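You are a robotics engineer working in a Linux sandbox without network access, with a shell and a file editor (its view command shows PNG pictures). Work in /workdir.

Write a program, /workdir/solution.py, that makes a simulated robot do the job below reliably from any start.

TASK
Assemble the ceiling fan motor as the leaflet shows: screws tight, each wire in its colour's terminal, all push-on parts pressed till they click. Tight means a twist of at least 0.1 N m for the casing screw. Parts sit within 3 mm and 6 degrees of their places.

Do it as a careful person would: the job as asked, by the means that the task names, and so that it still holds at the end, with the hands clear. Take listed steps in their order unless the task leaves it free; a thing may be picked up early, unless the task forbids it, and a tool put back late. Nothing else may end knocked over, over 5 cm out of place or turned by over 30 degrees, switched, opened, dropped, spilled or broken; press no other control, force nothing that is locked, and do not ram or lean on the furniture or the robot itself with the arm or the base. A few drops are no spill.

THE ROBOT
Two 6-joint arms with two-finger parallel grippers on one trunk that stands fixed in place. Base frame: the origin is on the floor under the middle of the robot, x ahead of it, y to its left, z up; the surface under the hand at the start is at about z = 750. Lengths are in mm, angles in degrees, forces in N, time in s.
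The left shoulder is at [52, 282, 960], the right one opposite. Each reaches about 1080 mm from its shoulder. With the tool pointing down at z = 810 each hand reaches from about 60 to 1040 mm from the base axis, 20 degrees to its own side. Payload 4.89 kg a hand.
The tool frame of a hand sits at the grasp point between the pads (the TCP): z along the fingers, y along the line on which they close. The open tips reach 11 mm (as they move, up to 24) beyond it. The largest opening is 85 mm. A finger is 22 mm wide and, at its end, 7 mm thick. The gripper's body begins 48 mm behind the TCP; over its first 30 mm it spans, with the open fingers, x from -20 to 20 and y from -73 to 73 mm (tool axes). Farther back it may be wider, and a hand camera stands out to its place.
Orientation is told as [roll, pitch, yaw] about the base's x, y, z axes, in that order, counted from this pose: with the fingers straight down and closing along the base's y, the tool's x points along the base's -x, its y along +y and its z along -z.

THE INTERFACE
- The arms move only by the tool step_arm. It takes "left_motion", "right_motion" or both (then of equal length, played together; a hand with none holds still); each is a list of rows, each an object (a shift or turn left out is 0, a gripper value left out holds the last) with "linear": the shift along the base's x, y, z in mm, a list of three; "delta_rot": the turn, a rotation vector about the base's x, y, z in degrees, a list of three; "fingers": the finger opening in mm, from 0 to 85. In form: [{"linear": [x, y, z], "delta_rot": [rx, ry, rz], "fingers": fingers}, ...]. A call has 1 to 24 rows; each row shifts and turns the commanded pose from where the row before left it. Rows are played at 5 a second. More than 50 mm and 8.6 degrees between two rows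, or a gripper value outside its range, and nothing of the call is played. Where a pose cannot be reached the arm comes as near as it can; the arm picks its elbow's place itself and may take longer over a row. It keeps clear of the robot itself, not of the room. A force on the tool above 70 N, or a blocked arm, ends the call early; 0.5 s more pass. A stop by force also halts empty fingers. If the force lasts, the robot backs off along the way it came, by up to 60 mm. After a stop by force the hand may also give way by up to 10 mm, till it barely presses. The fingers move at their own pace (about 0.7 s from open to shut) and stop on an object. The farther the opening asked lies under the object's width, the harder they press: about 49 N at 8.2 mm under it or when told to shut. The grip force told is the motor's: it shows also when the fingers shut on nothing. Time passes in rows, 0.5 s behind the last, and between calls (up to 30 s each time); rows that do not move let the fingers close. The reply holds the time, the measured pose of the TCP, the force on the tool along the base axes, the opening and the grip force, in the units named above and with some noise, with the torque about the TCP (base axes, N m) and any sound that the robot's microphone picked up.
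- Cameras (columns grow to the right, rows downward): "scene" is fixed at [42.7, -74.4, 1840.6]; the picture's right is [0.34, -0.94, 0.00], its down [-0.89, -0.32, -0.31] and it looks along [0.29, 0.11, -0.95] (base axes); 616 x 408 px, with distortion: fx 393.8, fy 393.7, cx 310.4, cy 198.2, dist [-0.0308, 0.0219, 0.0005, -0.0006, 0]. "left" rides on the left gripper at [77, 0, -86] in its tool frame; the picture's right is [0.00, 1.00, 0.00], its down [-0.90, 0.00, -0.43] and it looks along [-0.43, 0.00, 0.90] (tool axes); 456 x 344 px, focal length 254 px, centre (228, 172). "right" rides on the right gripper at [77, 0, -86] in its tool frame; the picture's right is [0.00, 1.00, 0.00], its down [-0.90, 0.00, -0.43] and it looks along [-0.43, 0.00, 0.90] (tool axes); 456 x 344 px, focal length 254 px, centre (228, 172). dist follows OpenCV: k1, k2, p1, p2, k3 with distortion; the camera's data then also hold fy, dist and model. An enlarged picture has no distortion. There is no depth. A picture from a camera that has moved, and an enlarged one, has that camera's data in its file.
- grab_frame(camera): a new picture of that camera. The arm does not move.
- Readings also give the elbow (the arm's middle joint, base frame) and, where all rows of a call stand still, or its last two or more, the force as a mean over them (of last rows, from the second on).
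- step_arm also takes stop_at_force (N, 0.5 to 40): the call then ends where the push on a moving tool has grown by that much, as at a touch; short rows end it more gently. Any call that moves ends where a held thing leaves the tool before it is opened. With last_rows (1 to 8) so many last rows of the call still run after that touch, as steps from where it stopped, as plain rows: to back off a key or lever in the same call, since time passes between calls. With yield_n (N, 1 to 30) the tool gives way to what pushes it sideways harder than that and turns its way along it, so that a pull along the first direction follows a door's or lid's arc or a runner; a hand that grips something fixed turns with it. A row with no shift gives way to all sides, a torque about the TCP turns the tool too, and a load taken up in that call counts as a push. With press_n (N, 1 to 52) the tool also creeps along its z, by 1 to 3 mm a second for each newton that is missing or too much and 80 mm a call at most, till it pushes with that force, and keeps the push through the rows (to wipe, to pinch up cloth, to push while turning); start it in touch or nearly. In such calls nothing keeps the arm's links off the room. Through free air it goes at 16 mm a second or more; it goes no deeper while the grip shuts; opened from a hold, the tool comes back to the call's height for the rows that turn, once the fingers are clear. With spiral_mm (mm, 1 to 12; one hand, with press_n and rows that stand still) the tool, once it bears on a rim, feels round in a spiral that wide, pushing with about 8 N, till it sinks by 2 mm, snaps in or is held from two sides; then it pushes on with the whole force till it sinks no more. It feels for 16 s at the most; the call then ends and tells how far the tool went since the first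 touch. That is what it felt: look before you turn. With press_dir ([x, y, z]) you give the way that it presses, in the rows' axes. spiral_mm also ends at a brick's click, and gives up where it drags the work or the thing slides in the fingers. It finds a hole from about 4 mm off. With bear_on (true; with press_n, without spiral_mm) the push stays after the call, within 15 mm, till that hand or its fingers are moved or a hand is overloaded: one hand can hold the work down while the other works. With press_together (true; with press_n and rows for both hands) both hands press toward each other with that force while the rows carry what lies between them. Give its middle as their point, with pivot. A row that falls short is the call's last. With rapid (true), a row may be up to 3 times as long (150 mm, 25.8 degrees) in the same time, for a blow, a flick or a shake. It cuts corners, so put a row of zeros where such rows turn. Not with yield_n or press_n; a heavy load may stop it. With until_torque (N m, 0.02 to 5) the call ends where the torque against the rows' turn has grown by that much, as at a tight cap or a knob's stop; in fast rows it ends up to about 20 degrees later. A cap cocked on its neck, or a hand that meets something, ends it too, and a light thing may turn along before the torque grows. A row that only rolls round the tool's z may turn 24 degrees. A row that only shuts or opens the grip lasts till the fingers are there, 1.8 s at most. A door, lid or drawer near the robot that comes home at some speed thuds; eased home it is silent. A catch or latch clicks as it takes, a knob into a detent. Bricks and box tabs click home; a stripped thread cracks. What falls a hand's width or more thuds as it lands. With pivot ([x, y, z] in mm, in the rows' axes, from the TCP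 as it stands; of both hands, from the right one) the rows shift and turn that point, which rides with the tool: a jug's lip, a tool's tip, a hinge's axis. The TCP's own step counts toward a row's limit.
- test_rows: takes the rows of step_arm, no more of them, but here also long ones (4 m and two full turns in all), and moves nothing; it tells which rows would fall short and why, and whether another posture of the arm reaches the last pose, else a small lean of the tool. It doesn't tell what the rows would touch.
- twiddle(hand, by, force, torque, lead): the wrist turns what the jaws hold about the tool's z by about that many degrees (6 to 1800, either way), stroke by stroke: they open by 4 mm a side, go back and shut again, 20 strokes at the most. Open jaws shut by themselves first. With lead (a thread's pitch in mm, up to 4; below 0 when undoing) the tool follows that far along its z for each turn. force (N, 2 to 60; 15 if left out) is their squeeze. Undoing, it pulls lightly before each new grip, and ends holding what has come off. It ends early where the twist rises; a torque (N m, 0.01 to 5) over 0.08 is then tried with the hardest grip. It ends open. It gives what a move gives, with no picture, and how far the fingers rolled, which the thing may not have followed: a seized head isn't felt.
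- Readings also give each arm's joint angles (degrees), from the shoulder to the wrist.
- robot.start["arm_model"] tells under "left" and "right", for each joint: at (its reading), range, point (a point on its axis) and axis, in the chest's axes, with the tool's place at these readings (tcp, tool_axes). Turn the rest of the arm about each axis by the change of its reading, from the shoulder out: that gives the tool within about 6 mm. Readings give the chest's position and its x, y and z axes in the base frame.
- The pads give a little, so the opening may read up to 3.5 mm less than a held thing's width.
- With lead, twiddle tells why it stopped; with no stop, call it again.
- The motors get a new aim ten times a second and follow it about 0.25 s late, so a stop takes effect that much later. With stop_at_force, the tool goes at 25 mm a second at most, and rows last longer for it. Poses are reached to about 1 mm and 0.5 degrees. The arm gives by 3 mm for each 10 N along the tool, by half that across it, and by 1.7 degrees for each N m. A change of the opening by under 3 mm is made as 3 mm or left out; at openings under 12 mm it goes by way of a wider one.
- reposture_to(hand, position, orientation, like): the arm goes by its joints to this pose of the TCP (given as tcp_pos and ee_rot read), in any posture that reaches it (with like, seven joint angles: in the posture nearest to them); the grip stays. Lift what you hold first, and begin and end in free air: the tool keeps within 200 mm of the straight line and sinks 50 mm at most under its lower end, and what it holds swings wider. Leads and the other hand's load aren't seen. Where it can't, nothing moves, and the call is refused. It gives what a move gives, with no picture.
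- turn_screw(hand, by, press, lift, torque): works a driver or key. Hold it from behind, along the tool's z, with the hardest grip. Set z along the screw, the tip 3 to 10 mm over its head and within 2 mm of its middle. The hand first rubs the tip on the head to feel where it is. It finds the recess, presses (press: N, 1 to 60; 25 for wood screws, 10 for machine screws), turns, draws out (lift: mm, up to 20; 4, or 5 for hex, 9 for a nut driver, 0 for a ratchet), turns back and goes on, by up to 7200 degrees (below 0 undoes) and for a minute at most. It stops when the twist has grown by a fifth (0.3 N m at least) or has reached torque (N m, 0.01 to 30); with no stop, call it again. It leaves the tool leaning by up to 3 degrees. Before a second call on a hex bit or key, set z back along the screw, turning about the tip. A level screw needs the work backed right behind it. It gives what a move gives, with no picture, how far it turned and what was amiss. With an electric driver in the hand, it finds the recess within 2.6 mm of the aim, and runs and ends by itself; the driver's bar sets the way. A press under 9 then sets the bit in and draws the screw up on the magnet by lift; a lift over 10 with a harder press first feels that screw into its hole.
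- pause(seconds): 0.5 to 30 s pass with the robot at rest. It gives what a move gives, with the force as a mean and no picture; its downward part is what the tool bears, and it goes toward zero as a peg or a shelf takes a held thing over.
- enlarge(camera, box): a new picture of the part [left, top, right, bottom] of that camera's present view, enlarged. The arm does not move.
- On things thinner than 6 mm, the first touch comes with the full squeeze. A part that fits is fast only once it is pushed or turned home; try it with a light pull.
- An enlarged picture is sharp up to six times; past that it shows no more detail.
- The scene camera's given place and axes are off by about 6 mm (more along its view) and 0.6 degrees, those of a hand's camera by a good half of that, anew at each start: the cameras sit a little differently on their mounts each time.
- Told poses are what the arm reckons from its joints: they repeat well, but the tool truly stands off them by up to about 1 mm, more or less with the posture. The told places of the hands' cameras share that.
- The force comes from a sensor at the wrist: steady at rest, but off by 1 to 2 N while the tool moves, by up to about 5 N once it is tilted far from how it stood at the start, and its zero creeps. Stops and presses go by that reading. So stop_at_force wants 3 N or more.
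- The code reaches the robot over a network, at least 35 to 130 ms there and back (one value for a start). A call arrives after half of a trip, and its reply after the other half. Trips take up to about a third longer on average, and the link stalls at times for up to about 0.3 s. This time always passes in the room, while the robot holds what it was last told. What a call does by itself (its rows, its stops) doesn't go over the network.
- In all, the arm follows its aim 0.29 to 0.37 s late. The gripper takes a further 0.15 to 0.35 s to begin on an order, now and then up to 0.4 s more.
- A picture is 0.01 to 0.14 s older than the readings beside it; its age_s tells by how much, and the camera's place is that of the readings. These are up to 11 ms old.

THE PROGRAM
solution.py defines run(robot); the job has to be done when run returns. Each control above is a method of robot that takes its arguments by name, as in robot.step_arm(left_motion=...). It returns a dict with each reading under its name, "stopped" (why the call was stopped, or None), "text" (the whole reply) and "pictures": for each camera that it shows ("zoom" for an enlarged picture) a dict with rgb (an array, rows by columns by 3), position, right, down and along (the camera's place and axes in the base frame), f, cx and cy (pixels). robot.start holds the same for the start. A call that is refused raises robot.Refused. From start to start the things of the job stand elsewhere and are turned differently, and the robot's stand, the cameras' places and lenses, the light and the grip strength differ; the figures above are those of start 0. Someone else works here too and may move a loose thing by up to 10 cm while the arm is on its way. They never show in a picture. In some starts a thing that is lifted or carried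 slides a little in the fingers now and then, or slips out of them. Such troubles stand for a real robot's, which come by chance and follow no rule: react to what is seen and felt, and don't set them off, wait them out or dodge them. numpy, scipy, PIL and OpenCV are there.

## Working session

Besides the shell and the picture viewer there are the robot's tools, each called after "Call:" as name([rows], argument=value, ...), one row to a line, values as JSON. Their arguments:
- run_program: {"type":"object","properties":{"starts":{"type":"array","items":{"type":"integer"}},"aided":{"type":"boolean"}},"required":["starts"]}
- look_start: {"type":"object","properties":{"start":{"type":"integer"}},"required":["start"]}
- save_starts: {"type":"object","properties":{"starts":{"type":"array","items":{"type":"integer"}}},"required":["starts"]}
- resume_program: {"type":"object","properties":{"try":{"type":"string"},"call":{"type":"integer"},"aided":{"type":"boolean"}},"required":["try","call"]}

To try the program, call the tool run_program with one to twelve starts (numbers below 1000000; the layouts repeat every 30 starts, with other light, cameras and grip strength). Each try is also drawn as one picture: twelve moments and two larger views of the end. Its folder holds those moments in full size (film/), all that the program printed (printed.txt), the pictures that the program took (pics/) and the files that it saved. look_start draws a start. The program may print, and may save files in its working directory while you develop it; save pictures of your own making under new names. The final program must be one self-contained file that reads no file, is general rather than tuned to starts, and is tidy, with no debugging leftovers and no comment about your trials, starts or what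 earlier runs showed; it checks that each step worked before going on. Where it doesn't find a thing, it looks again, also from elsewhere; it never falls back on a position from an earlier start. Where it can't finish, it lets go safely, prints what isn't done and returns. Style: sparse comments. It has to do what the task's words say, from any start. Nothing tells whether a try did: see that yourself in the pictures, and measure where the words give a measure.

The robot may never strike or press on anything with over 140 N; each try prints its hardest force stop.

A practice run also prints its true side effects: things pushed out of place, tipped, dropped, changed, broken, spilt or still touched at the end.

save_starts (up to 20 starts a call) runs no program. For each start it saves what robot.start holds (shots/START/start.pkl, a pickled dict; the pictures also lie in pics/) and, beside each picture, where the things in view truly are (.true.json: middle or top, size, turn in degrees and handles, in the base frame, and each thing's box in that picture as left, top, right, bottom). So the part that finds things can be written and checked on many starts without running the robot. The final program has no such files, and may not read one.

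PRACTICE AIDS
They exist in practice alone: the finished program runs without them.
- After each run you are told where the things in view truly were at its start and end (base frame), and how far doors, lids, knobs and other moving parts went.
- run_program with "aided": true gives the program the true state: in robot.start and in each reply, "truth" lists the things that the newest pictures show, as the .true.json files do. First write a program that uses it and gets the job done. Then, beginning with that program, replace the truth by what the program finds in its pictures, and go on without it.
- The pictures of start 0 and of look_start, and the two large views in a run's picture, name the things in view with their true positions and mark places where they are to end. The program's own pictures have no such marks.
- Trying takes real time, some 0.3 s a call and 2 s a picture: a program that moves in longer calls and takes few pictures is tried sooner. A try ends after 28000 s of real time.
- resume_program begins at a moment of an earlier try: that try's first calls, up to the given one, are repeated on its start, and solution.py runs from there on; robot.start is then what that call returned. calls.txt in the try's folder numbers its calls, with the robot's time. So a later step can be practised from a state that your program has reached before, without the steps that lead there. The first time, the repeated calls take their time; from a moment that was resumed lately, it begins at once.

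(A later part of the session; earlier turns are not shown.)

```bash
cd /workdir && cat dev/arm.py dev/x6.py dev/dbg.py dev/build.py
```

```text
CAMERA_AT = vec(77, 0, -86)
CAMERA_LEAN = 25.55
CAMERA_AXES = np.array([[0, 1, 0], turn_y(-CAMERA_LEAN) @ [-1, 0, 0], turn_y(-CAMERA_LEAN) @ [0, 0, 1]]).T


class Trouble(Exception):
    """A step did not work out and may be tried again."""


class Miss(Trouble):
    """A trouble that leaves the held thing well in the hand."""


class Stuck(Exception):
    """The job cannot go on."""


def tool(yaw=0.0, lean=0.0):
    """Tool axes; with lean > 0 the fingers point forward (along yaw) and the camera's side is low."""
    return turn_z(yaw) @ turn_y(-lean) @ DOWNWARD


def swing_and_yaw(axes):
    swing = turn_onto(-UP, axes[:, 2])
    return rotvec(swing), bearing(-(swing.T @ axes)[:, 0])


def between(a, b, t):
    """A tool pose on the way from a to b; the wrist unwinds rather than taking the short way round."""
    (swing0, yaw0), (swing1, yaw1) = swing_and_yaw(a.axes), swing_and_yaw(b.axes)
    return Pose(a.at + t * (b.at - a.at), turn(swing0 + t * (swing1 - swing0)) @ tool(yaw0 + t * (yaw1 - yaw0)))


def stages(a, b, pace):
    """Tool poses after a up to b, at most pace (mm) and one row's turn apart."""
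    marks = [between(a, b, t).axes for t in np.linspace(0, 1, 5)]
    angle = 4 * max(np.linalg.norm(rotvec(q @ p.T)) for p, q in zip(marks, marks[1:]))
    count = int(np.ceil(max(np.linalg.norm(b.at - a.at) / pace, angle / 8.0) - 1e-3))
    return [between(a, b, (i + 1) / count) for i in range(count)]


def rows_through(poses, fingers=None):
    rows = [{} if a is b else {"linear": (b.at - a.at).tolist(), "delta_rot": rotvec(b.axes @ a.axes.T).tolist()}
            for a, b in zip(poses, poses[1:])]
    if fingers is not None:
        rows[0]["fingers"] = float(fingers)
    return rows


def tip_reach(opening):
    """How far the finger tips reach beyond the TCP."""
    return float(np.interp(opening, [0, 10, 22, 32, 42, 60, 72, 85], [24.1, 24.4, 24.1, 23.4, 22.4, 19.1, 15.8, 11]))


class Link:
    """The robot and its latest reply."""

    def __init__(self, robot):
        self.robot, self.reply = robot, robot.start
        self.clicks = 0

    def call(self, name, **arguments):
        self.reply = getattr(self.robot, name)(**arguments)
        self.clicks += bool(re.search("heard:.*(snap|click)", self.reply["text"]))
        return self.reply


class Arm:
    def __init__(self, link, side):
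        self.link, self.side = link, side
        self.sign = 1 if side == "left" else -1
        self.base = vec(60, 420 * self.sign, 0)
        self.mount, self.offset = np.zeros(6), np.zeros(3)
        self.load, self.held_width = None, 0.0

    def reading(self, name):
        return self.link.reply[f"{self.side}_{name}"]

    @property
    def pose(self):
        turned = Rotation.from_euler("xyz", self.reading("ee_rot"), degrees=True).as_matrix()
        return Pose(self.reading("tcp_pos") + self.offset, turned @ DOWNWARD)

    @property
    def yaw(self):
        return swing_and_yaw(self.pose.axes)[1]

    @property
    def opening(self):
        return float(self.reading("opening"))

    @property
    def wrist(self):
        return float(self.reading("joint angles")[-1])

    @property
    def twist(self):
        return float(self.reading("ft_torque")[2])

    @property
    def bearing_down(self):
        return float(self.reading("force")[2])

    @property
    def gripping(self):
        return self.reading("gripper_force") > 2 and self.opening > max(1.0, 0.4 * self.held_width)

    @property
    def carried(self):
        return self.pose @ self.load.pose

    @property
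    def holds_by_top(self):
        return self.load.pose.axis[2] < -0.7

    def cramped_at(self, point):
        """Whether the point lies close before the other arm's shoulder."""
        return point[0] < 330 and point[1] * self.sign < -100

    def play(self, rows, **options):
        return self.link.call("step_arm", **{f"{self.side}_motion": rows}, **options)

    def move(self, *goals, pace=45.0, fingers=None, rest=0, **options):
        """Moves through the goals; tells whether no call was stopped."""
        poses = [self.pose]
        for goal in goals:
            poses += stages(poses[-1], goal, pace)
        rows = rows_through(poses + poses[-1:] * max(rest, len(poses) == 1), fingers)
        return not any(self.play(rows[i:i + 24], **options)["stopped"] for i in range(0, len(rows), 24))

    def shift(self, by, **options):
        return self.move(self.pose.shifted(by), **options)

    def settle(self, goal):
        for _ in range(2):
            if np.linalg.norm(self.pose.at - goal.at) > 0.45 or np.linalg.norm(rotvec(goal.axes @ self.pose.axes.T)) > 0.3:
                self.move(goal, pace=15, rest=1)

    def reaches(self, goals, fingers=None):
        poses = [self.pose]
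        for goal in goals:
            poses += [between(poses[-1], goal, 0.5), goal]
        return "short" not in self.link.robot.test_rows(**{f"{self.side}_motion": rows_through(poses, fingers)})["text"]

    def roll(self, degrees, about=(0, 0, 0), pace=23.0, **options):
        """Turns the tool round its own z, through the point about (tool axes), counter-clockwise seen from above."""
        count = max(1, int(np.ceil(abs(degrees) / pace)))
        rows = [{"delta_rot": (-degrees / count * self.pose.axis).tolist()} for _ in range(count)]
        if np.any(about):
            options["pivot"] = (self.pose.axes @ vec(*about[:2], 0)).tolist()
        return self.play(rows + [{}] * 2, **options)

    def grip(self, opening):
        self.play([{"fingers": float(opening)}])

    def touch(self, goal, force=5.0, pace=2.0):
        """Moves toward the goal until something is felt; tells whether it was."""
        return not self.move(goal, pace=pace, stop_at_force=force)

    def press(self, force, rows=4, **options):
        return self.play([{}] * rows, press_n=force, **options)

    def picture(self):
        return View(self.link.robot.grab_frame(camera=self.side)["pictures"][self.side], self.mount, self.offset)

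    def enlarged(self, middle, half_height):
        half = vec(456 / 344, 1) * np.clip(half_height, 24, 171)
        middle = np.clip(middle, half, vec(456, 344) - half)
        box = [float(v) for v in (*(middle - half), *(middle + half))]
        return View(self.link.robot.enlarge(camera=self.side, box=box)["pictures"]["zoom"], self.mount, self.offset)

    def close_up(self, point, height):
        """An enlarged picture that covers height (mm) around the point."""
        local = turn(self.mount[3:]).T @ (CAMERA_AXES.T @ (self.pose.local(point) - CAMERA_AT) - self.mount[:3])
        distance = np.linalg.norm(local)
        return self.enlarged(vec(228, 172) + 253.5 * local[:2] / local[2], 127 * height * distance ** 0.5 / local[2] ** 1.5)


def viewpoint(point, distance, yaw=0.0, lean=0.0, slant=CAMERA_LEAN):
    """The tool pose that shows the point from that distance, slant degrees off the tool's axis."""
    axes = tool(yaw, lean)
    return Pose(point - axes @ (CAMERA_AT + distance * turn_y(-slant) @ UP), axes)


def run(robot):
    import traceback
    key = next((k for k in STATES if robot.start['t'] > 1 and abs(STATES[k][2] - robot.start['t']) < 1.5), None)
    j, first = (restore(robot, STATES[key]), STATES[key][3]) if key else (Fitter(Spy(robot)), 0)
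    if not hasattr(j, 'turned'): j.turned = dict.fromkeys(SCREW_YAWS, 0.0)
    try:
        for i, (name, step, *arguments) in list(enumerate(j.steps()))[first:]:
            if i in SKIP.get(which(robot) if not key else key, ()): continue
            note('STEP', i, name); step(*arguments); checkpoint(j, i + 1)
        note('DONE')
    except Exception as e:
        note('FAILED', repr(e), trace=not isinstance(e, Stuck)); print('FAILED', i, name, repr(e))
        for arm in j.arms: note('view', views=[arm.picture()])
    j.withdraw()
SKIP = {'26_30:480': range(16, 30)}
def HOOK(j, arm, angle):
    if angle != 120: return
    tip = arm.load.pose.point(0, 0, -DRIVER.foot)
    def yaws(): arm.picture(); LOG.write(str([(t['centre'], t['yaw']) for t in SPY.truth if 'screw' in t['name'] or 'upper' in t['name']]) + '\n')
    yaws()
    for i in range(14):
        arm.roll(1.5, tip, press_n=10); note('back', arm.wrist, arm.twist)
        if arm.twist < -0.9: break
    yaws()
    j.seat_screw(arm, angle); yaws()


import pickle, time, base64, zlib
LOG = open('log.txt', 'w', buffering=1)
SPY = None
def fmt(x):
    if isinstance(x, Pose): return f"<{x.at[0]:.1f},{x.at[1]:.1f},{x.at[2]:.1f} t{x.tilt:.1f} b{bearing(x.axis):.0f} y{x.yaw:.1f}>"
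    if isinstance(x, np.ndarray): return '[' + ','.join(f'{v:.1f}' for v in x.ravel()) + ']'
    if isinstance(x, (float, np.floating)): return f'{x:.2f}'
    if isinstance(x, (list, tuple)): return '(' + ' '.join(fmt(v) for v in x) + ')'
    return str(x)
def note(*a, views=(), part=None, pose=None, trace=False):
    if trace: import traceback; LOG.write(traceback.format_exc())
    LOG.write(f'#{SPY.n} t{SPY.t:.0f} ' + ' '.join(fmt(x) for x in a) + '\n')
    pose = pose or next((x for x in a[::-1] if isinstance(x, Pose)), None)
    ims = []
    for v in views:
        im = np.clip(v.rgb, 0, 255).astype(np.uint8).copy()
        if part is not None and pose is not None:
            for u, w in v.project(pose.edges(part.shape(pose.local(v.eye)))[:, :3]):
                x, y = int(round(u)), int(round(w))
                if 0 <= x < im.shape[1] - 1 and 0 <= y < im.shape[0] - 1: im[y:y + 2, x:x + 2] = (0, 255, 0)
        cv2.putText(im, f'{SPY.n} {a[0]}', (3, 14), 0, 0.5, (255, 255, 0), 1)
        ims.append(im)
    for i, im in enumerate(ims): cv2.imwrite(f'v{SPY.n:04d}_{i}.jpg', im[..., ::-1])
    if views:
        pickle.dump(dict(what=a[0], part=part and part.name, pose=pose and (pose.at, pose.axes), truth=SPY.truth, views=[dict(rgb=cv2.imencode('.png', v.rgb.astype(np.uint8))[1], eye=v.eye, axes=v.axes, f=v.f, centre=v.centre) for v in views]), open(f'd{SPY.n:04d}.pkl', 'wb'))
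        key = part and {'red bearing': 'red-sealed', 'blue bearing': 'blue-sealed', 'upper casing': 'upper', 'screw': 'casing screw', 'rubber cap': 'shaft cap', 'shaft': 'stator', 'screw hole': 'lower', 'screw head': 'casing screw', 'bit': 'driver', 'casing rim': 'lower', 'bearing seat': 'lower'}.get(part.name, part.name)
        for t in SPY.truth:
            if key and key in t['name']: LOG.write(f"   truth {t['name']} {t['centre']} z{t['foot_top_z']} tilt {t['tilt']} yaw {t['yaw']}\n".replace(', ', ',').replace('.0', ''))
class Spy:
    def __init__(s, robot, n=0):
        global SPY
        SPY = s; s.robot = robot; s.start = robot.start; s.Refused = robot.Refused; s.truth = []; s.n = n; s.t = 0
    def __getattr__(s, name):
        def f(**k):
            r = getattr(s.robot, name)(**k); s.n += 1; s.t = r.get('t', s.t)
            if r.get('pictures'): s.truth = r.get('truth', [])
            if name == 'test_rows':
                if 'short' in r['text']: LOG.write(f"  {s.n} test {list(k)[0][0]} {r['text'][:150]}\n")
            elif name not in ('enlarge', 'grab_frame'):
                h = k.get('hand') or ('left' if 'left_motion' in k else 'right')
                rows = k.get(h + '_motion', [])
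                extra = [l[:400] for l in r['text'].split('\n') if not l.startswith(('head pan', 'left_', 'right_', 'left joints', 'right joints', 'chest', 't:'))]
                opts = ' '.join(f'{a}={b}' for a, b in k.items() if 'motion' not in a and a != 'hand')
                fin = ''.join(f" f={q['fingers']:.0f}" for q in rows if 'fingers' in q)
                LOG.write(f"  {s.n} {h[0].upper()}{len(rows) or name} {opts}{fin} p{r[h+'_tcp_pos']} r{r[h+'_ee_rot']} F{r[h+'_force']}{'T' + str(r[h+'_ft_torque']) if name == 'turn_screw' else ''} op{r[h+'_opening']} g{r[h+'_gripper_force']:.0f} ".replace(', ', ',') + ' '.join('TOUCH' if 'changed by as much' in e else e for e in extra) + '\n')
            return r
        return f
class _P(pickle.Pickler):
    def persistent_id(s, o):
        if isinstance(o, Part): return 'P' + o.name
        if isinstance(o, Link): return 'L'
    def reducer_override(s, o):
        return NotImplemented
def plain(o):
    if isinstance(o, Part): return ('Part', o.name)
    if isinstance(o, Link): return ('Link',)
    if isinstance(o, np.ndarray): return ('arr', o.tolist())
    if isinstance(o, (np.floating, np.integer, np.bool_)): return o.item()
    if isinstance(o, dict): return ('dict', [(plain(k), plain(v)) for k, v in o.items()])
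    if isinstance(o, (list, tuple)): return ('list', [plain(v) for v in o])
    if hasattr(o, '__dict__'):
        if id(o) in SEEN: return ('ref', SEEN[id(o)])
        SEEN[id(o)] = len(SEEN)
        return ('obj', type(o).__name__, SEEN[id(o)], plain(vars(o)))
    return o
def unplain(o, link):
    if not isinstance(o, tuple): return o
    if o[0] == 'Part': return next(p for p in PARTS + [SHAFT_TOP, LOWER_CASING, SCREW_HOLE] if p.name == o[1])
    if o[0] == 'Link': return link
    if o[0] == 'arr': return np.array(o[1], float)
    if o[0] == 'dict': return {unplain(k, link): unplain(v, link) for k, v in o[1]}
    if o[0] == 'list': return [unplain(v, link) for v in o[1]]
    if o[0] == 'ref': return SEEN[o[1]]
    x = SEEN[o[2]] = object.__new__(globals()[o[1]]); x.__dict__.update(unplain(o[3], link)); return x
SEEN = {}
def checkpoint(job, tag):
    SEEN.clear(); open(f'state{SPY.n:04d}.txt', 'w').write(repr((SPY.n, plain(job), SPY.t, tag)))
def restore(robot, state):
    SEEN.clear(); return unplain(state[1], Link(Spy(robot, state[0])))
def HOOK(*a): pass
import sys,glob
# build.py test.py [RUN_START:CALL ...]  -> solution.py
src=''.join(open(f'/workdir/dev/{f}.py').read() for f in ('core','parts','arm','setup','bench','work','job','dbg'))
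src+='\nSTATES={}\n'
for a in sys.argv[2:]:
    run,call=a.split(':'); r,s=run.split('_')
    src+=f"STATES[{a!r}]={open(f'/workdir/runs/{int(r):03d}_start{s}/state{int(call):04d}.txt').read()}\n"
import pickle
src+='STARTS='+repr({s:pickle.load(open(f'/workdir/shots/{s}/start.pkl','rb'))['left_tcp_pos'] for s in range(10)})+'''
def which(robot): return min(STARTS,key=lambda s:np.linalg.norm(np.subtract(STARTS[s],robot.start['left_tcp_pos'])))
'''
src+=open('/workdir/dev/'+sys.argv[1]).read()
compile(src,'solution.py','exec')
open('/workdir/solution.py','w').write(src)
```

```bash
cd /workdir && cat dev/work.py dev/setup.py
```

```text
class Worker:
    """Finds, fetches and carries the things on the bench."""

    def __init__(self, robot):
        self.link = Link(robot)
        self.left, self.right = self.arms = Arm(self.link, "left"), Arm(self.link, "right")
        self.bench = self.casing = None
        self.leads = {part: [] for part in PARTS}
        self.found_at = {}

    def other(self, arm):
        return self.right if arm is self.left else self.left

    def settle_in(self):
        self.park(self.right)
        seat = calibrate(self.left, find_casing(self.left))
        views = self.views_over(self.left, seat)
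        self.park(self.left)
        self.right.offset = self.right.offset + seat - calibrate(self.right, seat)
        views += self.views_over(self.right, seat)
        close = []
        for slant in (12, 30):
            self.right.move(viewpoint(seat, 290, slant=slant), rest=2)
            close.append(self.right.close_up(seat, 235))
        self.casing, score = identify(LOWER_CASING, close, seat, seat[2] - SEAT_HEIGHT, 5)
        note("casing", self.casing, score, seat, self.right.offset)
        if score < 0.3:
            raise Trouble("the lower casing is not seen clearly")
        self.bench = Bench(self.casing)
        self.take_stock(PARTS, views)

    def aloft(self, arm):
        """The way up over all on the bench, out from the robot and back to the arm's own side."""
        x, y, z = arm.pose.at
        x, z = max(x, 420), max(z, 1040)
        return [arm.pose.shifted(np.clip(930 - arm.pose.at[2], 0, 130) * UP), Pose([x, y, z], arm.pose.axes),
                Pose([x, arm.sign * max(arm.sign * y, 0), z], arm.pose.axes)]

    def park(self, arm, tucked=False):
        """Tucked in, the arm leaves room beside its shoulder for the other hand."""
        wide = Pose([430, 360 * arm.sign, 1440], tool())
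        rest = Pose([270, 130 * arm.sign, 1480], tool()) if tucked else wide
        if np.linalg.norm(arm.pose.at - rest.at) > 25:
            other = self.other(arm)
            if not tucked and other.cramped_at(other.pose.at):
                self.travel(other, Pose([380, 0.6 * other.pose.at[1], other.pose.at[2]], other.pose.axes))
            self.go(arm, *([*self.aloft(arm), wide] if arm.pose.at[2] < 1400 else []), rest)

    def go(self, arm, *goals, **options):
        if not arm.move(*goals, **options):
            arm.move(rest=3)
            self.check_load(arm)
            raise Trouble(f"the {arm.side} arm was stopped on its way")

    def overview(self, arm, point):
        self.go(arm, *self.aloft(arm), viewpoint(point, 380, lean=-14, slant=14), fingers=85, rest=1)
        return [arm.picture()] + [arm.enlarged(vec(column, 114), 92) for column in (114, 342)]

    def views_over(self, arm, centre, shift=(0, 0)):
        return [view for x in (55, -150)
                for view in self.overview(arm, centre + [x + shift[0], 220 * arm.sign + shift[1], -SEAT_HEIGHT])]

    def take_stock(self, parts, views, claims=True):
        """Notes the likely places of the parts; with claims, not where other things are thought to be."""
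        for part in parts:
            sharp = [view for view in views if part.extent > 45 or view.f > 300]
            taken = self.bench.cylinders(fixtures=NEST) if claims else self.bench.standing(NEST)
            places = spot(part, sharp, self.bench.board, taken)
            note("spot", part.name, [(self.bench.board.local(p.at)[:2].round(), round(s, 2)) for p, s in places[:5 if part is SCREW else 2]])
            things = [Thing(part, pose) for pose, _ in places[:6 if part is SCREW else 3]]
            self.leads[part] = things + self.leads[part]
            self.bench.things += [thing for thing, (_, score) in zip(things, places[:3 if part is SCREW else 1]) if score > 0.3]

    def skin(self, arm, opening):
        return np.vstack([gripper_skin(opening)] + ([arm.load.skin()] if arm.load else []))

    def travel(self, arm, goal, fingers=None, margin=15.0, rest=0):
        """Goes to the goal, or as low over it as is safe, keeping clear of all that stands on the way."""
        skin = np.vstack([self.skin(arm, opening) for opening in {arm.opening, fingers or arm.opening}])
        for _ in range(2):
            path = [arm.pose, *stages(arm.pose, goal, 30)]
            heights = [pose.at[2] + self.bench.rise(placed(skin, pose), margin, 35 * (0 < i < len(path) - 1))
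                       for i, pose in enumerate(path)]
            heights = np.minimum(np.maximum.accumulate(heights), np.maximum.accumulate(heights[::-1])[::-1])
            lifted = [Pose([*pose.at[:2], max(heights[max(i - 1, 0):i + 2])], pose.axes) for i, pose in enumerate(path)]
            if fingers is not None and lifted[0].at[2] > arm.pose.at[2] + 1:
                self.go(arm, lifted[0])
            end = Pose([*goal.at[:2], heights[-1]], goal.axes)
            self.go(arm, *lifted, end, fingers=fingers, rest=rest)
            if np.linalg.norm(arm.pose.at - end.at) < 4:
                return
        raise Trouble(f"the {arm.side} arm fell short")

    def check_load(self, arm):
        if arm.load and not arm.gripping:
            thing, arm.load = Thing(arm.load.part, arm.carried), None
            thing.pose.at[2] += self.bench.board.at[2] + min(thing.part.radius, 15) - thing.middle[2]
            self.doubt(thing)
            raise Trouble(f"the {thing.part.name} slipped out")

    def doubt(self, thing):
        """Makes this the first place to look for the thing."""
        self.forget(thing)
        self.bench.things.append(thing)
        self.leads[thing.part].insert(0, thing)

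    def forget(self, thing):
        self.bench.things = [other for other in self.bench.things if other is not thing]

    def can_do(self, arm, *hands, fingers=None):
        """Whether the arm gets to these poses from above, and up and away again."""
        away = Pose(self.casing.at + 200 * UP, tool())
        return (all(self.bench.clears_wall(arm, hand) for hand in hands)
                and arm.reaches([hands[0].shifted(30 * UP), *hands, hands[-1].shifted(70 * UP), away], fingers))

    def arm_near(self, point):
        return self.left if self.bench.board.local(point)[1] > 0 else self.right

    def arms_for(self, point, first=None):
        """The free arms that may work at the point, each with the other one out of its way."""
        first = first or self.arm_near(point)
        for arm in (first, self.other(first)):
            if flat(point - arm.base) > 235 and not arm.load:
                self.park(self.other(arm), tucked=arm.cramped_at(point))
                yield arm

    def two_views(self, point, size, first=None, yaws=(0, 45, -45, 90, -90, 135, -135, 165, -165), aslant=False):
        """An arm that can work at the point, and two close views of it."""
        angles = ((-40, 25), (40, 25)) if aslant else ((0, 3), (0, 25)) if size < 100 else ((0, 12), (0, 30))
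        for arm in self.arms_for(point, first):
            for yaw in yaws:
                goals = [viewpoint(point, max(175, 1.25 * size), yaw + swing, slant=slant) for swing, slant in angles]
                if self.can_do(arm, *goals, Pose(point + 25 * UP, tool(yaw)), fingers=85):
                    views = []
                    for goal in goals:
                        self.travel(arm, goal, fingers=85, rest=2)
                        views.append(arm.close_up(point, size))
                    return arm, views
        return None, []

    def inspect(self, thing, sure):
        """Looks closely at where the thing is thought to be; returns the arm that saw it there."""
        part, size = thing.part, 2.1 * thing.part.extent + 28
        arm, views = self.two_views(thing.middle, size)
        if arm:
            pose, score = identify(part, views, thing.pose.at, self.bench.ground(thing.middle), 12 + 0.1 * size)
            note("inspect", part.name, arm.side, pose, score, views=views, part=part)
            if score > sure:
                thing.pose = pose
                return arm
        return None

    def find(self, part):
        for shift in ((0, 0), (40, 50), (-30, -50), None):
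            expected = bool(self.leads[part]) and self.leads[part][0] in self.bench.things
            while self.leads[part]:
                thing = self.leads[part][0]
                arm = self.inspect(thing, 0.56 if shift == (0, 0) else 0.52)
                self.leads[part].pop(0)
                self.forget(thing)
                if arm:
                    self.bench.things = [other for other in self.bench.things if flat(other.middle - thing.middle) > 7] + [thing]
                    return arm, thing
                if expected:
                    expected = False
                    near = self.bench.board.point(*np.clip(self.bench.board.local(thing.middle)[:2], (-150, -270), (70, 270)), 0)
                    self.take_stock([part], self.overview(next(self.arms_for(near)), near))
            if shift:
                views = []
                for arm in self.arms:
                    self.park(self.other(arm))
                    views += self.views_over(arm, self.casing.at, shift)
                self.take_stock([part], views, claims=shift == (0, 0))
        raise Stuck(f"the {part.name} is not to be found")

    def choose(self, thing, looker):
        options = grasps(thing, self.bench)
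        for final in sorted({grasp.final for grasp in options}, reverse=True):
            for arm in self.arms_for(thing.middle, looker):
                tried = []
                for grasp in options:
                    yaw = swing_and_yaw(grasp.hand.axes)[1]
                    if grasp.final == final and all(abs(yaw - other) > 10 for other in tried):
                        if self.can_do(arm, grasp.hand, fingers=grasp.opening):
                            return arm, grasp
                        tried.append(yaw)
        raise Trouble(f"there is no way to grip the {thing.part.name}")

    @staticmethod
    def close_on(arm, part, width, exact=True):
        """Shuts the fingers; tells whether they hold something (that wide, if it is to be exact)."""
        arm.grip(max(0, width - part.squeeze))
        arm.move(rest=1)
        arm.held_width = arm.opening
        return arm.gripping and (not exact or abs(arm.opening + 0.5 - width) < 2.5 + 0.08 * width)

    def grasp(self, arm, thing, grasp):
        name, hand = thing.part.name, grasp.hand
        note("pick", name, arm.side, hand, grasp.width, grasp.opening, grasp.cost)
        clear = 8 + max(top[2] for top, _ in outline(thing.part, thing.pose)) - hand.point(0, 0, 24.4)[2]
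        hover = hand.shifted(-clear * hand.axis)
        self.travel(arm, hover, fingers=grasp.opening, margin=8)
        arm.settle(hover)
        if arm.touch(hand.shifted(4 * grasp.grounded * hand.axis), force=4):
            if (hand.at - arm.pose.at) @ hand.axis > 2.5:
                arm.move(hover)
                raise Trouble(f"a finger met something beside the {name}")
            if not grasp.grounded:
                arm.shift(-0.8 * hand.axis)
        if not self.close_on(arm, thing.part, grasp.width, exact=grasp.final):
            arm.grip(grasp.opening)
            arm.move(hover)
            raise Trouble(f"the fingers missed the {name}")

    def pick(self, arm, thing, grasp):
        self.grasp(arm, thing, grasp)
        self.forget(thing)
        arm.load = Thing(thing.part, arm.pose.inverse() @ thing.pose)
        self.go(arm, arm.pose.shifted(25 * UP), pace=6)
        self.check_load(arm)

    def fetch(self, part):
        """Returns the arm that now holds the part."""
        for _ in range(3):
            looker, thing = self.find(part)
            self.found_at.setdefault(part, thing.pose)
            try:
                arm, grasp = self.choose(thing, self.arm_near(self.found_at[part].at) if part is DRIVER else looker)
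                self.pick(arm, thing, grasp)
            except Trouble:
                if thing in self.bench.things:
                    self.doubt(thing)
                raise
            if grasp.final:
                return arm
            self.lay_down(arm)
        raise Trouble(f"the {part.name} offers no good grip")

    def hold(self, part):
        return next((arm for arm in self.arms if arm.load), None) or self.fetch(part)

    def hold_upright(self, part):
        """Returns the arm that holds the part by its top end."""
        arm = self.hold(part)
        return arm if arm.holds_by_top else self.hand_over(arm)

    def release(self, arm):
        thing = Thing(arm.load.part, arm.carried)
        arm.load = None
        arm.grip(min(85, max(12.5, arm.opening + 8)))
        self.bench.things.append(thing)
        return thing

    def set_down(self, arm, hand):
        self.park(self.other(arm))
        self.travel(arm, hand)
        if arm.touch(hand.shifted(-12 * UP)):
            arm.shift(0.6 * UP)
        self.check_load(arm)
        thing = self.release(arm)
        self.doubt(thing)
        arm.shift((12 + thing.part.depth) * UP, pace=10)

    def lay_down(self, arm):
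        """Puts the held thing on a bare place; if it lies, then across the board, ready for a hand-over."""
        part = arm.load.part
        place = self.bench.free_spot(-1 if part is DRIVER else arm.sign, part.extent + 45)
        level = Pose(place, tool() @ arm.load.pose.axes)
        axes = tool(wrap(90 - bearing(level.axis), 180) if level.tilt > 20 else 0)
        hand = Pose(place - axes @ arm.load.middle, axes)
        hand.at[2] += place[2] - placed(self.skin(arm, arm.opening), hand)[:, 2].min()
        self.set_down(arm, hand)

    def put_back(self, arm):
        """Lays the held thing down as it was found, or else on a bare place."""
        arm = self.hand_back(arm) if arm.holds_by_top else arm
        hand = self.found_at[arm.load.part] @ arm.load.pose.inverse()
        if self.can_do(arm, hand):
            self.set_down(arm, hand)
        else:
            self.lay_down(arm)

    def look_in_hand(self, arm):
        """Corrects the held thing's pose in the tool from the hand's camera."""
        self.check_load(arm)
        part = arm.load.part
        view = arm.close_up(arm.pose.point(*arm.load.middle), 2.1 * part.extent + 15).rebase(arm.pose)
        pose, share = gripped_pose(arm.load, view, arm.opening)
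        note("in hand", part.name, arm.load.pose, pose, share, views=[view], part=part)
        if share < 0.55:
            pose, share = max((pose, share + 0.1), gripped_pose(arm.load, view, arm.opening, 3), key=lambda fit: fit[1])
            note("wider", pose, share)
        if share < 0.45:
            raise Trouble(f"the {part.name} sits badly in the fingers")
        arm.load.pose = pose

    def present(self, arm, slope):
        """Holds the thing out over a bare place, its top end sloping up toward the other arm (or, with -1, this one)."""
        part, held = arm.load.part, arm.load.pose
        side = -slope * arm.sign
        place = self.bench.free_spot(-1 if part is not SCREW else arm.sign) + 140 * UP
        axes = turn([45 * side, 0, 0]) @ tool(-90 * side * np.sign(held.axis[0])) if slope > 0 else tool()
        axes = turn_onto(axes @ held.axis, [0, side, 1]) @ axes
        if self.other(arm).pose.at[2] < 1400:
            self.park(self.other(arm))
        self.travel(arm, Pose(place - axes @ held.point(0, 0, part.top), axes), rest=1)
        self.park(self.other(arm))
        self.look_in_hand(arm)
        return Thing(part, arm.carried)

    def take_from(self, giver, hand, width, depth):
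        """The other hand comes in along its axis to this pose and takes the held thing; returns that arm."""
        taker, part = self.other(giver), giver.load.part
        note("handover", giver.carried, hand)
        near = hand.shifted(-(depth + 15) * hand.axis)
        self.go(taker, near.shifted(-135 * hand.axis), near, fingers=width + 12)
        taker.settle(near)
        met = not taker.touch(hand) and np.linalg.norm(taker.pose.at - hand.at) < 2.5
        if not (met and self.close_on(taker, part, width)):
            taker.grip(width + 12)
            taker.shift(-(depth + 40) * hand.axis, pace=15)
            self.park(taker)
            raise Miss(f"the {part.name} did not change hands")
        taker.load = Thing(part, taker.pose.inverse() @ giver.carried)
        giver.load = None
        giver.grip(max(14, giver.opening + 12))
        giver.shift(-75 * giver.pose.axis, pace=15)
        self.park(giver)
        self.check_load(taker)
        return taker

    def hand_over(self, giver):
        """The other hand takes a thing that is held across by its top end; returns that arm."""
        thing = self.present(giver, 1)
        return self.take_from(giver, top_grip(thing, turn_onto(UP, thing.pose.axis) @ tool()), thing.part.width, thing.part.depth)

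    def hand_back(self, giver):
        """The other hand takes a thing that is held by its top end across, as it first lay; returns that arm."""
        thing = self.present(giver, -1)
        lying = Thing(thing.part, self.found_at[thing.part])
        grasp = min(lying_grasps(lying, self.bench), key=lambda grasp: abs(swing_and_yaw(grasp.hand.axes)[1]))
        return self.take_from(giver, thing.pose @ lying.pose.inverse() @ grasp.hand, grasp.width + 2, 2 * thing.part.radius)


def find_casing(arm):
    """Roughly where the bearing seat of the lower casing is."""
    for x, y in ((470, 50), (470, 250), (470, -150), (620, 50), (340, 50)):
        arm.move(viewpoint(vec(x, y, 773), 430, lean=-15, slant=15), fingers=85, rest=1)
        seat, score = search(LOWER_CASING, Pose([x, y, 773]), arm.picture(), 260, 2.0, depths=(-30, -15, 0, 15, 30))
        if score > 0.35:
            return seat.at
    raise Stuck("the lower casing is not to be seen")


def calibrate(arm, seat):
    """Finds the camera's true mount from views of the bearing seat; returns the seat as this arm reckons it."""
    sightings = []

    def sight():
        view = arm.close_up(seat, 70)
        found, _ = search(SEAT, Pose(seat), view, 16, 0.35, depths=np.arange(-12, 13, 3.0))
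        found, share = fit_pose(SEAT.shape, found, [view], (3, 3, 6, 0.3, 0.3, 0.3), (0.7, 0.5, 0.4))
        if share > 0.6:
            sightings.append((view.told, (found.at - view.eye) @ view.axes))

    def residuals(x):
        out = [x[3:6] / 3.5, x[6:] / 0.35]
        for (eye, axes), seen in sightings:
            miss = turn(x[6:]).T @ (axes.T @ (x[:3] - eye) - x[3:6]) - seen
            along = miss @ unit(seen)
            out += [(miss - along * unit(seen)) / 0.15, [along / 1.5]]
        return np.concatenate(out)

    for height in (65, 80, 50):
        arm.move(Pose(seat + 200 * UP, tool()), Pose(seat + height * UP, tool()), fingers=85, rest=2)
        sight()
        for degrees in (110, -220):
            arm.roll(degrees)
            sight()
        arm.roll(110)
        for goal in (viewpoint(seat, 190, lean=28), viewpoint(seat, 300, slant=2), viewpoint(seat, 190, lean=-28, slant=5),
                     Pose(seat + [20, 80 * arm.sign, 80], tool())):
            arm.move(goal, rest=2)
            sight()
        if len(sightings) >= 6:
            solved = least_squares(residuals, np.append(seat, np.zeros(6)), loss="soft_l1", f_scale=1.5, x_scale=1.0)
            if np.percentile(np.abs(solved.fun[6:]), 83) < 3:
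                arm.mount = solved.x[3:]
                return solved.x[:3]
    raise Stuck(f"the {arm.side} camera's views of the bearing seat disagree")
```

Call:
resume_program(try="026_start30", call=480, aided=true)

```text
start 30: the program ran to its end; ended at 2257 s after 532 calls; force stops 0; side effects: none; picture: runs/030_start30/film.png
truly, at the start (base frame, mm): fan rotor middle [524.0, -105.0, 773.0], turned -90.0 degrees; wound stator middle [339.0, -105.0, 828.0], turned -177.0 degrees; brass spacer middle [264.0, 418.0, 770.0], turned 114.0 degrees; upper fan casing middle [512.0, 459.0, 784.0], turned 163.0 degrees; stop collar middle [314.0, 260.0, 775.0], turned -90.0 degrees; red-sealed bearing middle [314.0, 455.0, 775.0], turned -90.0 degrees; blue-sealed bearing middle [314.0, 385.0, 775.0], turned -90.0 degrees; casing screw middle [249.0, -75.0, 754.0], turned -107.0 degrees; nylon terminal holder middle [280.0, 50.0, 771.0], turned -142.0 degrees; running capacitor middle [295.0, -254.0, 775.0], turned -116.0 degrees; red wire tail middle [474.0, -220.0, 798.0], turned -90.0 degrees; rubber shaft cap middle [601.0, -279.0, 770.0], turned 44.0 degrees; fan leaflet middle [788.0, 123.0, 883.0], turned -80.0 degrees; red screwdriver middle [429.0, -295.0, 777.0], turned 180.0 degrees; lower fan casing middle [464.0, 110.0, 777.0], turned -90.0 degrees; fan job board middle [444.0, 110.0, 763.0], turned -90.0 degrees
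truly, at the end (base frame, mm): wound stator middle [463.0, 107.0, 829.0], turned 163.0 degrees; upper fan casing middle [463.0, 107.0, 811.0], turned 129.0 degrees; stop collar middle [314.0, 260.0, 775.0], turned -90.0 degrees; blue-sealed bearing middle [463.0, 107.0, 831.0], turned -111.0 degrees; casing screw middle [395.0, 53.0, 796.0], turned 123.0 degrees; casing screw middle [450.0, 193.0, 790.0], turned 174.0 degrees; nylon terminal holder middle [280.0, 50.0, 771.0], turned -142.0 degrees; running capacitor middle [294.0, -256.0, 776.0], turned -115.0 degrees; red wire tail middle [474.0, -220.0, 798.0], turned -90.0 degrees; black wire tail middle [429.0, -220.0, 798.0], turned -90.0 degrees; rubber shaft cap middle [601.0, -279.0, 770.0], turned 44.0 degrees
FAILED 11 tightening a screw Stuck('a screw does not tighten')
```

```bash
cd /workdir && cut -c1-260 runs/030_start30/log.txt | head -90
```

```text
#480 t0 STEP 11 tightening a screw
  481 L7  p[533.4,111.8,1101.6] r[0.1,-0.3,0.1] F[-0.6,1.0,-1.4] op29.4 g42 
  482 R24  f=85 p[532.9,-59.6,984.0] r[0.5,60.1,-89.3] F[-1.4,-1.6,-2.2] op85.2 g0 
  483 L3  p[533.5,111.7,1101.6] r[0.1,-0.3,0.1] F[-0.2,0.6,-0.9] op29.4 g43 
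  485 L7  p[535.0,113.0,1101.1] r[-0.5,0.4,109.7] F[-0.8,0.6,-1.3] op29.4 g43 
  487 L12  p[534.7,112.2,1101.7] r[0.7,-0.1,-109.8] F[-0.4,0.8,-1.6] op29.4 g43 
  489 R14  p[504.2,-219.2,1074.0] r[-0.1,-0.2,-0.2] F[-0.1,-0.1,-1.6] op85.2 g0 
  490 R9  p[429.2,-359.2,1439.2] r[0.0,-0.1,0.2] F[-0.1,0.1,-1.2] op85.2 g0 
#490 t920 bit [1.1,-2.0,179.2] [1.9,-0.1,178.4] 0.52
   truth red screwdriver [532,114,1025] z[922,1128] tilt 87 yaw 158
  491 L9  p[421.1,182.9,1019.1] r[0.0,0.1,-74.8] F[-0.5,0.6,-1.2] op29.4 g43 
  493 L21  p[421.4,187.6,1019.2] r[0.2,0.1,74.7] F[-0.2,1.0,-1.1] op29.4 g42 
#494 t928 head [420.2,184.8,805.9] <418.8,184.3,808.0 t0.1 b88 y0.0> 0.64
   truth casing screw [551,111,790] z[780,800] tilt 0 yaw -131
   truth casing screw [421,34,796] z[786,806] tilt 0 yaw 145
   truth casing screw [419,185,796] z[786,806] tilt 0 yaw -165
  495 L13  p[420.2,183.9,992.5] r[-0.2,-0.1,0.1] F[-0.6,1.4,-1.8] op29.4 g42 
  496 L2  p[420.1,185.5,991.2] r[-0.2,-0.1,0.1] F[-0.3,1.1,-2.0] op29.4 g44 
  497 Lturn_screw by=1930.0 press=10 lift=4 torque=0.22 p[417.8,185.3,985.8] r[0.2,-0.5,-150.3] F[-1.1,0.9,-1.2]T[-0.12,-0.15,-0.03] op29.4 g43 turned: 471.0
  498 Lturn_screw by=1459.0 press=10 lift=4 torque=0.22 p[417.9,185.1,983.7] r[0.3,-0.5,-134.5] F[-1.1,0.6,-2.4]T[-0.1,-0.15,-0.03] op29.4 g43 turned: 815.0
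  499 Lturn_screw by=644.0 press=10 lift=4 torque=0.22 p[418.5,184.6,977.8] r[0.1,-0.9,-35.3] F[-0.9,-0.1,-0.8]T[0.01,-0.19,-0.03] op29.4 g43 turned: 642.0
  500 L4 press_n=10 p[418.6,184.5,976.4] r[0.1,-0.9,-35.3] F[-1.4,0.9,9.2] op29.4 g43 
  501 L22 press_n=10 until_torque=0.22 pivot=[-1.6289939089363952,1.0220980075284192,-0.03035054496977249] p[418.5,184.6,976.3] r[0.2,-0.9,-59.2] F[-1.5,0.1,9.9] op29.4 g43 
#501 t1083 slow 1952.20 0.00 [419.4,184.1,797.9] None
  502 L22 press_n=10 until_torque=0.22 pivot=[-1.0752177909674256,1.5944280505989559,-0.03053754043379743] p[417.9,183.9,976.3] r[0.5,-0.6,-83.0] F[-1.4,0.2,10.3] op29.4 g43 
#502 t1088 slow 1975.70 -0.01 [419.3,184.1,797.9] None
  503 L22 press_n=10 until_torque=0.22 pivot=[-0.34036913342852504,1.8928636054680752,-0.021044524915490696] p[416.8,183.9,976.4] r[0.8,-0.4,-107.2] F[-1.8,0.7,9.8] op29.4 g42 
#503 t1094 slow 1999.90 0.00 [419.3,183.8,798.0] None
  504 L22 press_n=10 until_torque=0.22 pivot=[0.4654940433429043,1.8660974942528943,-0.014902532695794746] p[415.9,184.5,976.0] r[0.8,0.1,-131.2] F[-0.9,0.7,9.0] op29.4 g43 
#504 t1099 slow 2023.90 0.00 [419.2,184.6,797.6] None
  505 L22 press_n=10 until_torque=0.22 pivot=[1.1842976975964232,1.5154742387677809,0.0018555388514362669] p[415.5,184.9,975.9] r[0.6,0.5,-155.1] F[-1.3,1.1,9.8] op29.4 g43 
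#505 t1104 slow 2047.80 -0.01 [419.4,184.8,797.5] None
  506 L4 press_n=2 p[415.2,185.2,976.2] r[0.7,0.4,-155.2] F[-0.6,0.5,2.4] op29.4 g43 
  507 L4 stop_at_force=8 p[415.3,185.3,981.7] r[0.8,0.3,-155.2] F[-1.7,0.6,-1.8] op29.4 g43 
  508 L16 pivot=[1.6982921864921399,0.9027497129207307,0.008558799371954823] p[415.3,187.0,982.4] r[0.1,0.7,145.0] F[-0.9,0.7,-1.9] op29.4 g43 
  509 Lturn_screw by=5.0 press=10 lift=4 torque=0.22 p[419.6,186.0,976.2] r[0.0,-0.4,91.6] F[-0.3,0.5,-0.3]T[-0.06,-0.06,-0.02] op29.4 g43 turned: 1.0 stopped: the twist has grown
  510 L4 press_n=10 p[420.2,185.7,976.1] r[0.1,-0.5,91.8] F[-1.3,0.9,9.3] op29.4 g43 
  511 L22 press_n=10 until_torque=0.22 pivot=[0.16741837907643076,-1.915962056179246,-0.01694501561582432] p[420.4,185.6,976.2] r[0.2,-0.5,91.5] F[-0.4,1.0,0.3] op29.4 g42 stopped in row 3 (left hand): the torque grew by the amount asked; the commanded pose is
#511 t1130 slow 2049.10 0.08 [419.9,185.2,797.8] stopped in row 3 (left hand): the torque grew by the amount asked; the commanded pose is now the measured one
  512 L22 press_n=10 until_torque=0.22 pivot=[0.1573836439500596,-1.9168107705749733,-0.01713202703076913] p[420.5,185.6,976.2] r[0.2,-0.5,91.4] F[-0.4,1.4,0.4] op29.4 g43 stopped in row 3 (left hand): the torque grew by the amount asked; the commanded pose is
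#512 t1131 slow 2049.10 0.11 [420.0,185.2,797.8] stopped in row 3 (left hand): the torque grew by the amount asked; the commanded pose is now the measured one
  513 L22 press_n=10 until_torque=0.22 pivot=[0.15403794003117868,-1.9170825372440732,-0.017132027030769128] p[420.5,185.5,976.2] r[0.2,-0.5,91.4] F[-0.2,0.8,0.0] op29.4 g42 stopped in row 3 (left hand): the torque grew by the amount asked; the commanded pose 
#513 t1132 slow 2049.10 0.12 [420.0,185.1,797.8] stopped in row 3 (left hand): the torque grew by the amount asked; the commanded pose is now the measured one
  514 L22 press_n=10 until_torque=0.22 pivot=[0.15403794003117868,-1.9170825372440732,-0.017132027030769128] p[420.5,185.5,976.2] r[0.2,-0.5,91.4] F[-0.2,0.6,0.3] op29.4 g42 stopped in row 3 (left hand): the torque grew by the amount asked; the commanded pose 
#514 t1133 slow 2049.20 0.10 [420.0,185.1,797.8] stopped in row 3 (left hand): the torque grew by the amount asked; the commanded pose is now the measured one
  515 L22 press_n=10 until_torque=0.22 pivot=[0.15403794003117868,-1.9170825372440732,-0.017132027030769128] p[420.5,185.5,976.2] r[0.2,-0.5,91.3] F[-0.1,0.4,0.4] op29.4 g43 stopped in row 3 (left hand): the torque grew by the amount asked; the commanded pose 
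#515 t1134 slow 2049.20 0.10 [420.0,185.1,797.8] stopped in row 3 (left hand): the torque grew by the amount asked; the commanded pose is now the measured one
  516 L22 press_n=10 until_torque=0.22 pivot=[0.1506917668860187,-1.9173484641472953,-0.01713202703076913] p[420.5,185.5,976.2] r[0.2,-0.5,91.3] F[-0.2,0.2,0.5] op29.4 g42 stopped in row 3 (left hand): the torque grew by the amount asked; the commanded pose is
#516 t1135 slow 2049.20 0.08 [420.0,185.1,797.8] stopped in row 3 (left hand): the torque grew by the amount asked; the commanded pose is now the measured one
  517 L22 press_n=10 until_torque=0.22 pivot=[0.1506917668860187,-1.9173484641472953,-0.01713202703076913] p[420.5,185.5,976.2] r[0.2,-0.5,91.3] F[-0.9,0.4,0.8] op29.4 g42 stopped in row 3 (left hand): the torque grew by the amount asked; the commanded pose is
#517 t1136 slow 2049.20 0.11 [420.0,185.1,797.8] stopped in row 3 (left hand): the torque grew by the amount asked; the commanded pose is now the measured one
  518 L22 press_n=10 until_torque=0.22 pivot=[0.1506917668860187,-1.9173484641472953,-0.01713202703076913] p[420.6,185.5,976.2] r[0.2,-0.5,91.2] F[-0.6,0.4,0.6] op29.4 g43 stopped in row 3 (left hand): the torque grew by the amount asked; the commanded pose is
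#518 t1137 slow 2049.30 0.15 [420.1,185.1,797.8] stopped in row 3 (left hand): the torque grew by the amount asked; the commanded pose is now the measured one
  519 L22 press_n=10 until_torque=0.22 pivot=[0.14734513470760302,-1.9176085504745801,-0.017132027030769128] p[420.6,185.5,976.2] r[0.2,-0.6,91.2] F[-0.8,0.1,0.5] op29.4 g43 stopped in row 3 (left hand): the torque grew by the amount asked; the commanded pose 
#519 t1138 slow 2049.30 0.13 [420.1,185.4,797.8] stopped in row 3 (left hand): the torque grew by the amount asked; the commanded pose is now the measured one
  520 L22 press_n=10 until_torque=0.22 pivot=[0.14734444725683474,-1.9175757319176343,-0.020483509184958695] p[420.6,185.5,976.2] r[0.2,-0.6,91.2] F[-1.0,0.6,0.7] op29.4 g43 stopped in row 3 (left hand): the torque grew by the amount asked; the commanded pose 
#520 t1139 slow 2049.30 0.10 [420.1,185.4,797.8] stopped in row 3 (left hand): the torque grew by the amount asked; the commanded pose is now the measured one
  521 L22 press_n=10 until_torque=0.22 pivot=[0.14734444725683474,-1.9175757319176343,-0.020483509184958695] p[420.6,185.5,976.2] r[0.2,-0.6,91.2] F[-1.1,0.1,-0.2] op29.4 g42 stopped in row 3 (left hand): the torque grew by the amount asked; the commanded pose
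#521 t1140 slow 2049.30 0.11 [420.1,185.4,797.8] stopped in row 3 (left hand): the torque grew by the amount asked; the commanded pose is now the measured one
  522 L3  p[420.6,185.5,976.2] r[0.2,-0.6,92.0] F[-1.4,0.3,-0.9] op29.4 g43 
#522 t1141 unwind -0.03
  523 L4 stop_at_force=8 p[420.2,185.4,983.3] r[0.2,-0.6,92.0] F[-0.7,0.5,-1.6] op29.4 g43 
  524 L5 pivot=[0.1741036228938669,-1.9153315645788596,-0.020483509184958688] p[419.4,184.4,983.3] r[-0.4,-0.5,144.7] F[-0.5,0.5,-1.9] op29.4 g43 
  525 Lturn_screw by=5.0 press=10 lift=4 torque=0.22 p[420.0,183.7,976.3] r[-0.6,-1.2,88.6] F[-1.0,0.1,0.6]T[0.05,-0.17,0.18] op29.1 g43 turned: 0.0 stopped: the twist has grown
  526 L4 press_n=10 p[420.7,183.5,976.1] r[-0.4,-1.2,88.6] F[-1.8,0.3,9.7] op29.1 g43 
  527 L22 press_n=10 until_torque=0.22 pivot=[0.060211082344675725,-1.9219894592881575,-0.039468872209674405] p[420.8,183.5,976.2] r[-0.4,-1.3,88.6] F[-0.8,-0.3,0.1] op29.1 g43 stopped in row 3 (left hand): the torque grew by the amount asked; the commanded po
#527 t1160 slow 2049.30 0.11 [422.2,185.6,797.8] stopped in row 3 (left hand): the torque grew by the amount asked; the commanded pose is now the measured one
  528 L22 press_n=10 until_torque=0.22 pivot=[0.06021283682878053,-1.9219176703398873,-0.042819745932646924] p[420.8,183.4,976.1] r[-0.4,-1.3,88.5] F[-1.0,0.3,0.0] op29.1 g43 stopped in row 3 (left hand): the torque grew by the amount asked; the commanded pose
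#528 t1161 slow 2049.30 0.11 [422.2,185.5,797.7] stopped in row 3 (left hand): the torque grew by the amount asked; the commanded pose is now the measured one
  529 L22 press_n=10 until_torque=0.22 pivot=[0.056858367692444255,-1.9220198342647299,-0.042819745932646924] p[420.9,183.5,976.1] r[-0.4,-1.3,88.5] F[-1.1,0.2,-0.2] op29.1 g43 stopped in row 3 (left hand): the torque grew by the amount asked; the commanded po
#529 t1162 slow 2049.40 0.16 [422.3,185.6,797.7] stopped in row 3 (left hand): the torque grew by the amount asked; the commanded pose is now the measured one
  530 L22 press_n=10 until_torque=0.22 pivot=[0.056858367692444255,-1.9220198342647299,-0.042819745932646924] p[420.9,183.5,976.1] r[-0.4,-1.3,88.5] F[-0.9,-0.2,-0.5] op29.1 g43 stopped in row 3 (left hand): the torque grew by the amount asked; the commanded p
#530 t1163 slow 2049.40 0.13 [422.3,185.6,797.7] stopped in row 3 (left hand): the torque grew by the amount asked; the commanded pose is now the measured one
  531 L22 press_n=10 until_torque=0.22 pivot=[0.056858367692444255,-1.9220198342647299,-0.042819745932646924] p[420.9,183.5,976.1] r[-0.4,-1.3,88.5] F[-1.5,0.5,-0.1] op29.1 g43 stopped in row 3 (left hand): the torque grew by the amount asked; the commanded po
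#531 t1164 slow 2049.40 0.12 [422.3,185.6,797.7] stopped in row 3 (left hand): the torque grew by the amount asked; the commanded pose is now the measured one
  532 L22 press_n=10 until_torque=0.22 pivot=[0.056858367692444255,-1.9220198342647299,-0.042819745932646924] p[421.0,183.5,976.1] r[-0.4,-1.3,88.4] F[-1.0,0.2,-0.1] op29.1 g43 stopped in row 3 (left hand): the torque grew by the amount asked; the commanded po
#532 t1165 slow 2049.50 0.17 [422.4,185.6,797.7] stopped in row 3 (left hand): the torque grew by the amount asked; the commanded pose is now the measured one
  533 L22 press_n=10 until_torque=0.22 pivot=[0.05350372535565815,-1.9221161433838319,-0.042819745932646924] p[421.0,183.4,976.1] r[-0.4,-1.3,88.4] F[-1.0,0.7,0.4] op29.1 g43 stopped in row 3 (left hand): the torque grew by the amount asked; the commanded pose
#533 t1166 slow 2049.50 0.11 [422.4,185.5,797.7] stopped in row 3 (left hand): the torque grew by the amount asked; the commanded pose is now the measured one
  534 L22 press_n=10 until_torque=0.22 pivot=[0.05350372535565815,-1.9221161433838319,-0.042819745932646924] p[421.0,183.5,976.1] r[-0.4,-1.3,88.4] F[-0.8,0.7,-0.1] op29.1 g43 stopped in row 3 (left hand): the torque grew by the amount asked; the commanded pos
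#534 t1167 slow 2049.50 0.09 [422.4,185.6,797.7] stopped in row 3 (left hand): the torque grew by the amount asked; the commanded pose is now the measured one
  535 L22 press_n=10 until_torque=0.22 pivot=[0.05350372535565815,-1.9221161433838319,-0.042819745932646924] p[421.0,183.5,976.1] r[-0.4,-1.3,88.4] F[-1.0,0.4,-0.1] op29.1 g43 stopped in row 3 (left hand): the torque grew by the amount asked; the commanded pos
#535 t1168 slow 2049.50 0.11 [422.4,185.6,797.7] stopped in row 3 (left hand): the torque grew by the amount asked; the commanded pose is now the measured one
  536 L22 press_n=10 until_torque=0.22 pivot=[0.05350372535565815,-1.9221161433838319,-0.042819745932646924] p[420.9,183.5,976.1] r[-0.4,-1.3,88.3] F[-1.0,0.5,-0.2] op29.1 g42 stopped in row 3 (left hand): the torque grew by the amount asked; the commanded pos
#536 t1169 slow 2049.50 0.10 [422.3,185.6,797.7] stopped in row 3 (left hand): the torque grew by the amount asked; the commanded pose is now the measured one
  537 L22 press_n=10 until_torque=0.22 pivot=[0.05014892003724612,-1.9222065974038187,-0.042819745932646924] p[421.0,183.4,976.1] r[-0.4,-1.3,88.3] F[-0.8,0.5,0.1] op29.1 g43 stopped in row 3 (left hand): the torque grew by the amount asked; the commanded pose
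#537 t1170 slow 2049.60 0.11 [422.4,185.5,797.7] stopped in row 3 (left hand): the torque grew by the amount asked; the commanded pose is now the measured one
  538 L3  p[421.0,183.5,976.1] r[-0.4,-1.3,89.1] F[-1.0,0.5,-0.2] op29.1 g43 
#538 t1171 unwind -0.03
  539 L4 stop_at_force=8 p[420.8,183.6,983.1] r[-0.4,-1.3,89.1] F[-0.7,0.0,-1.1] op29.1 g43 
```

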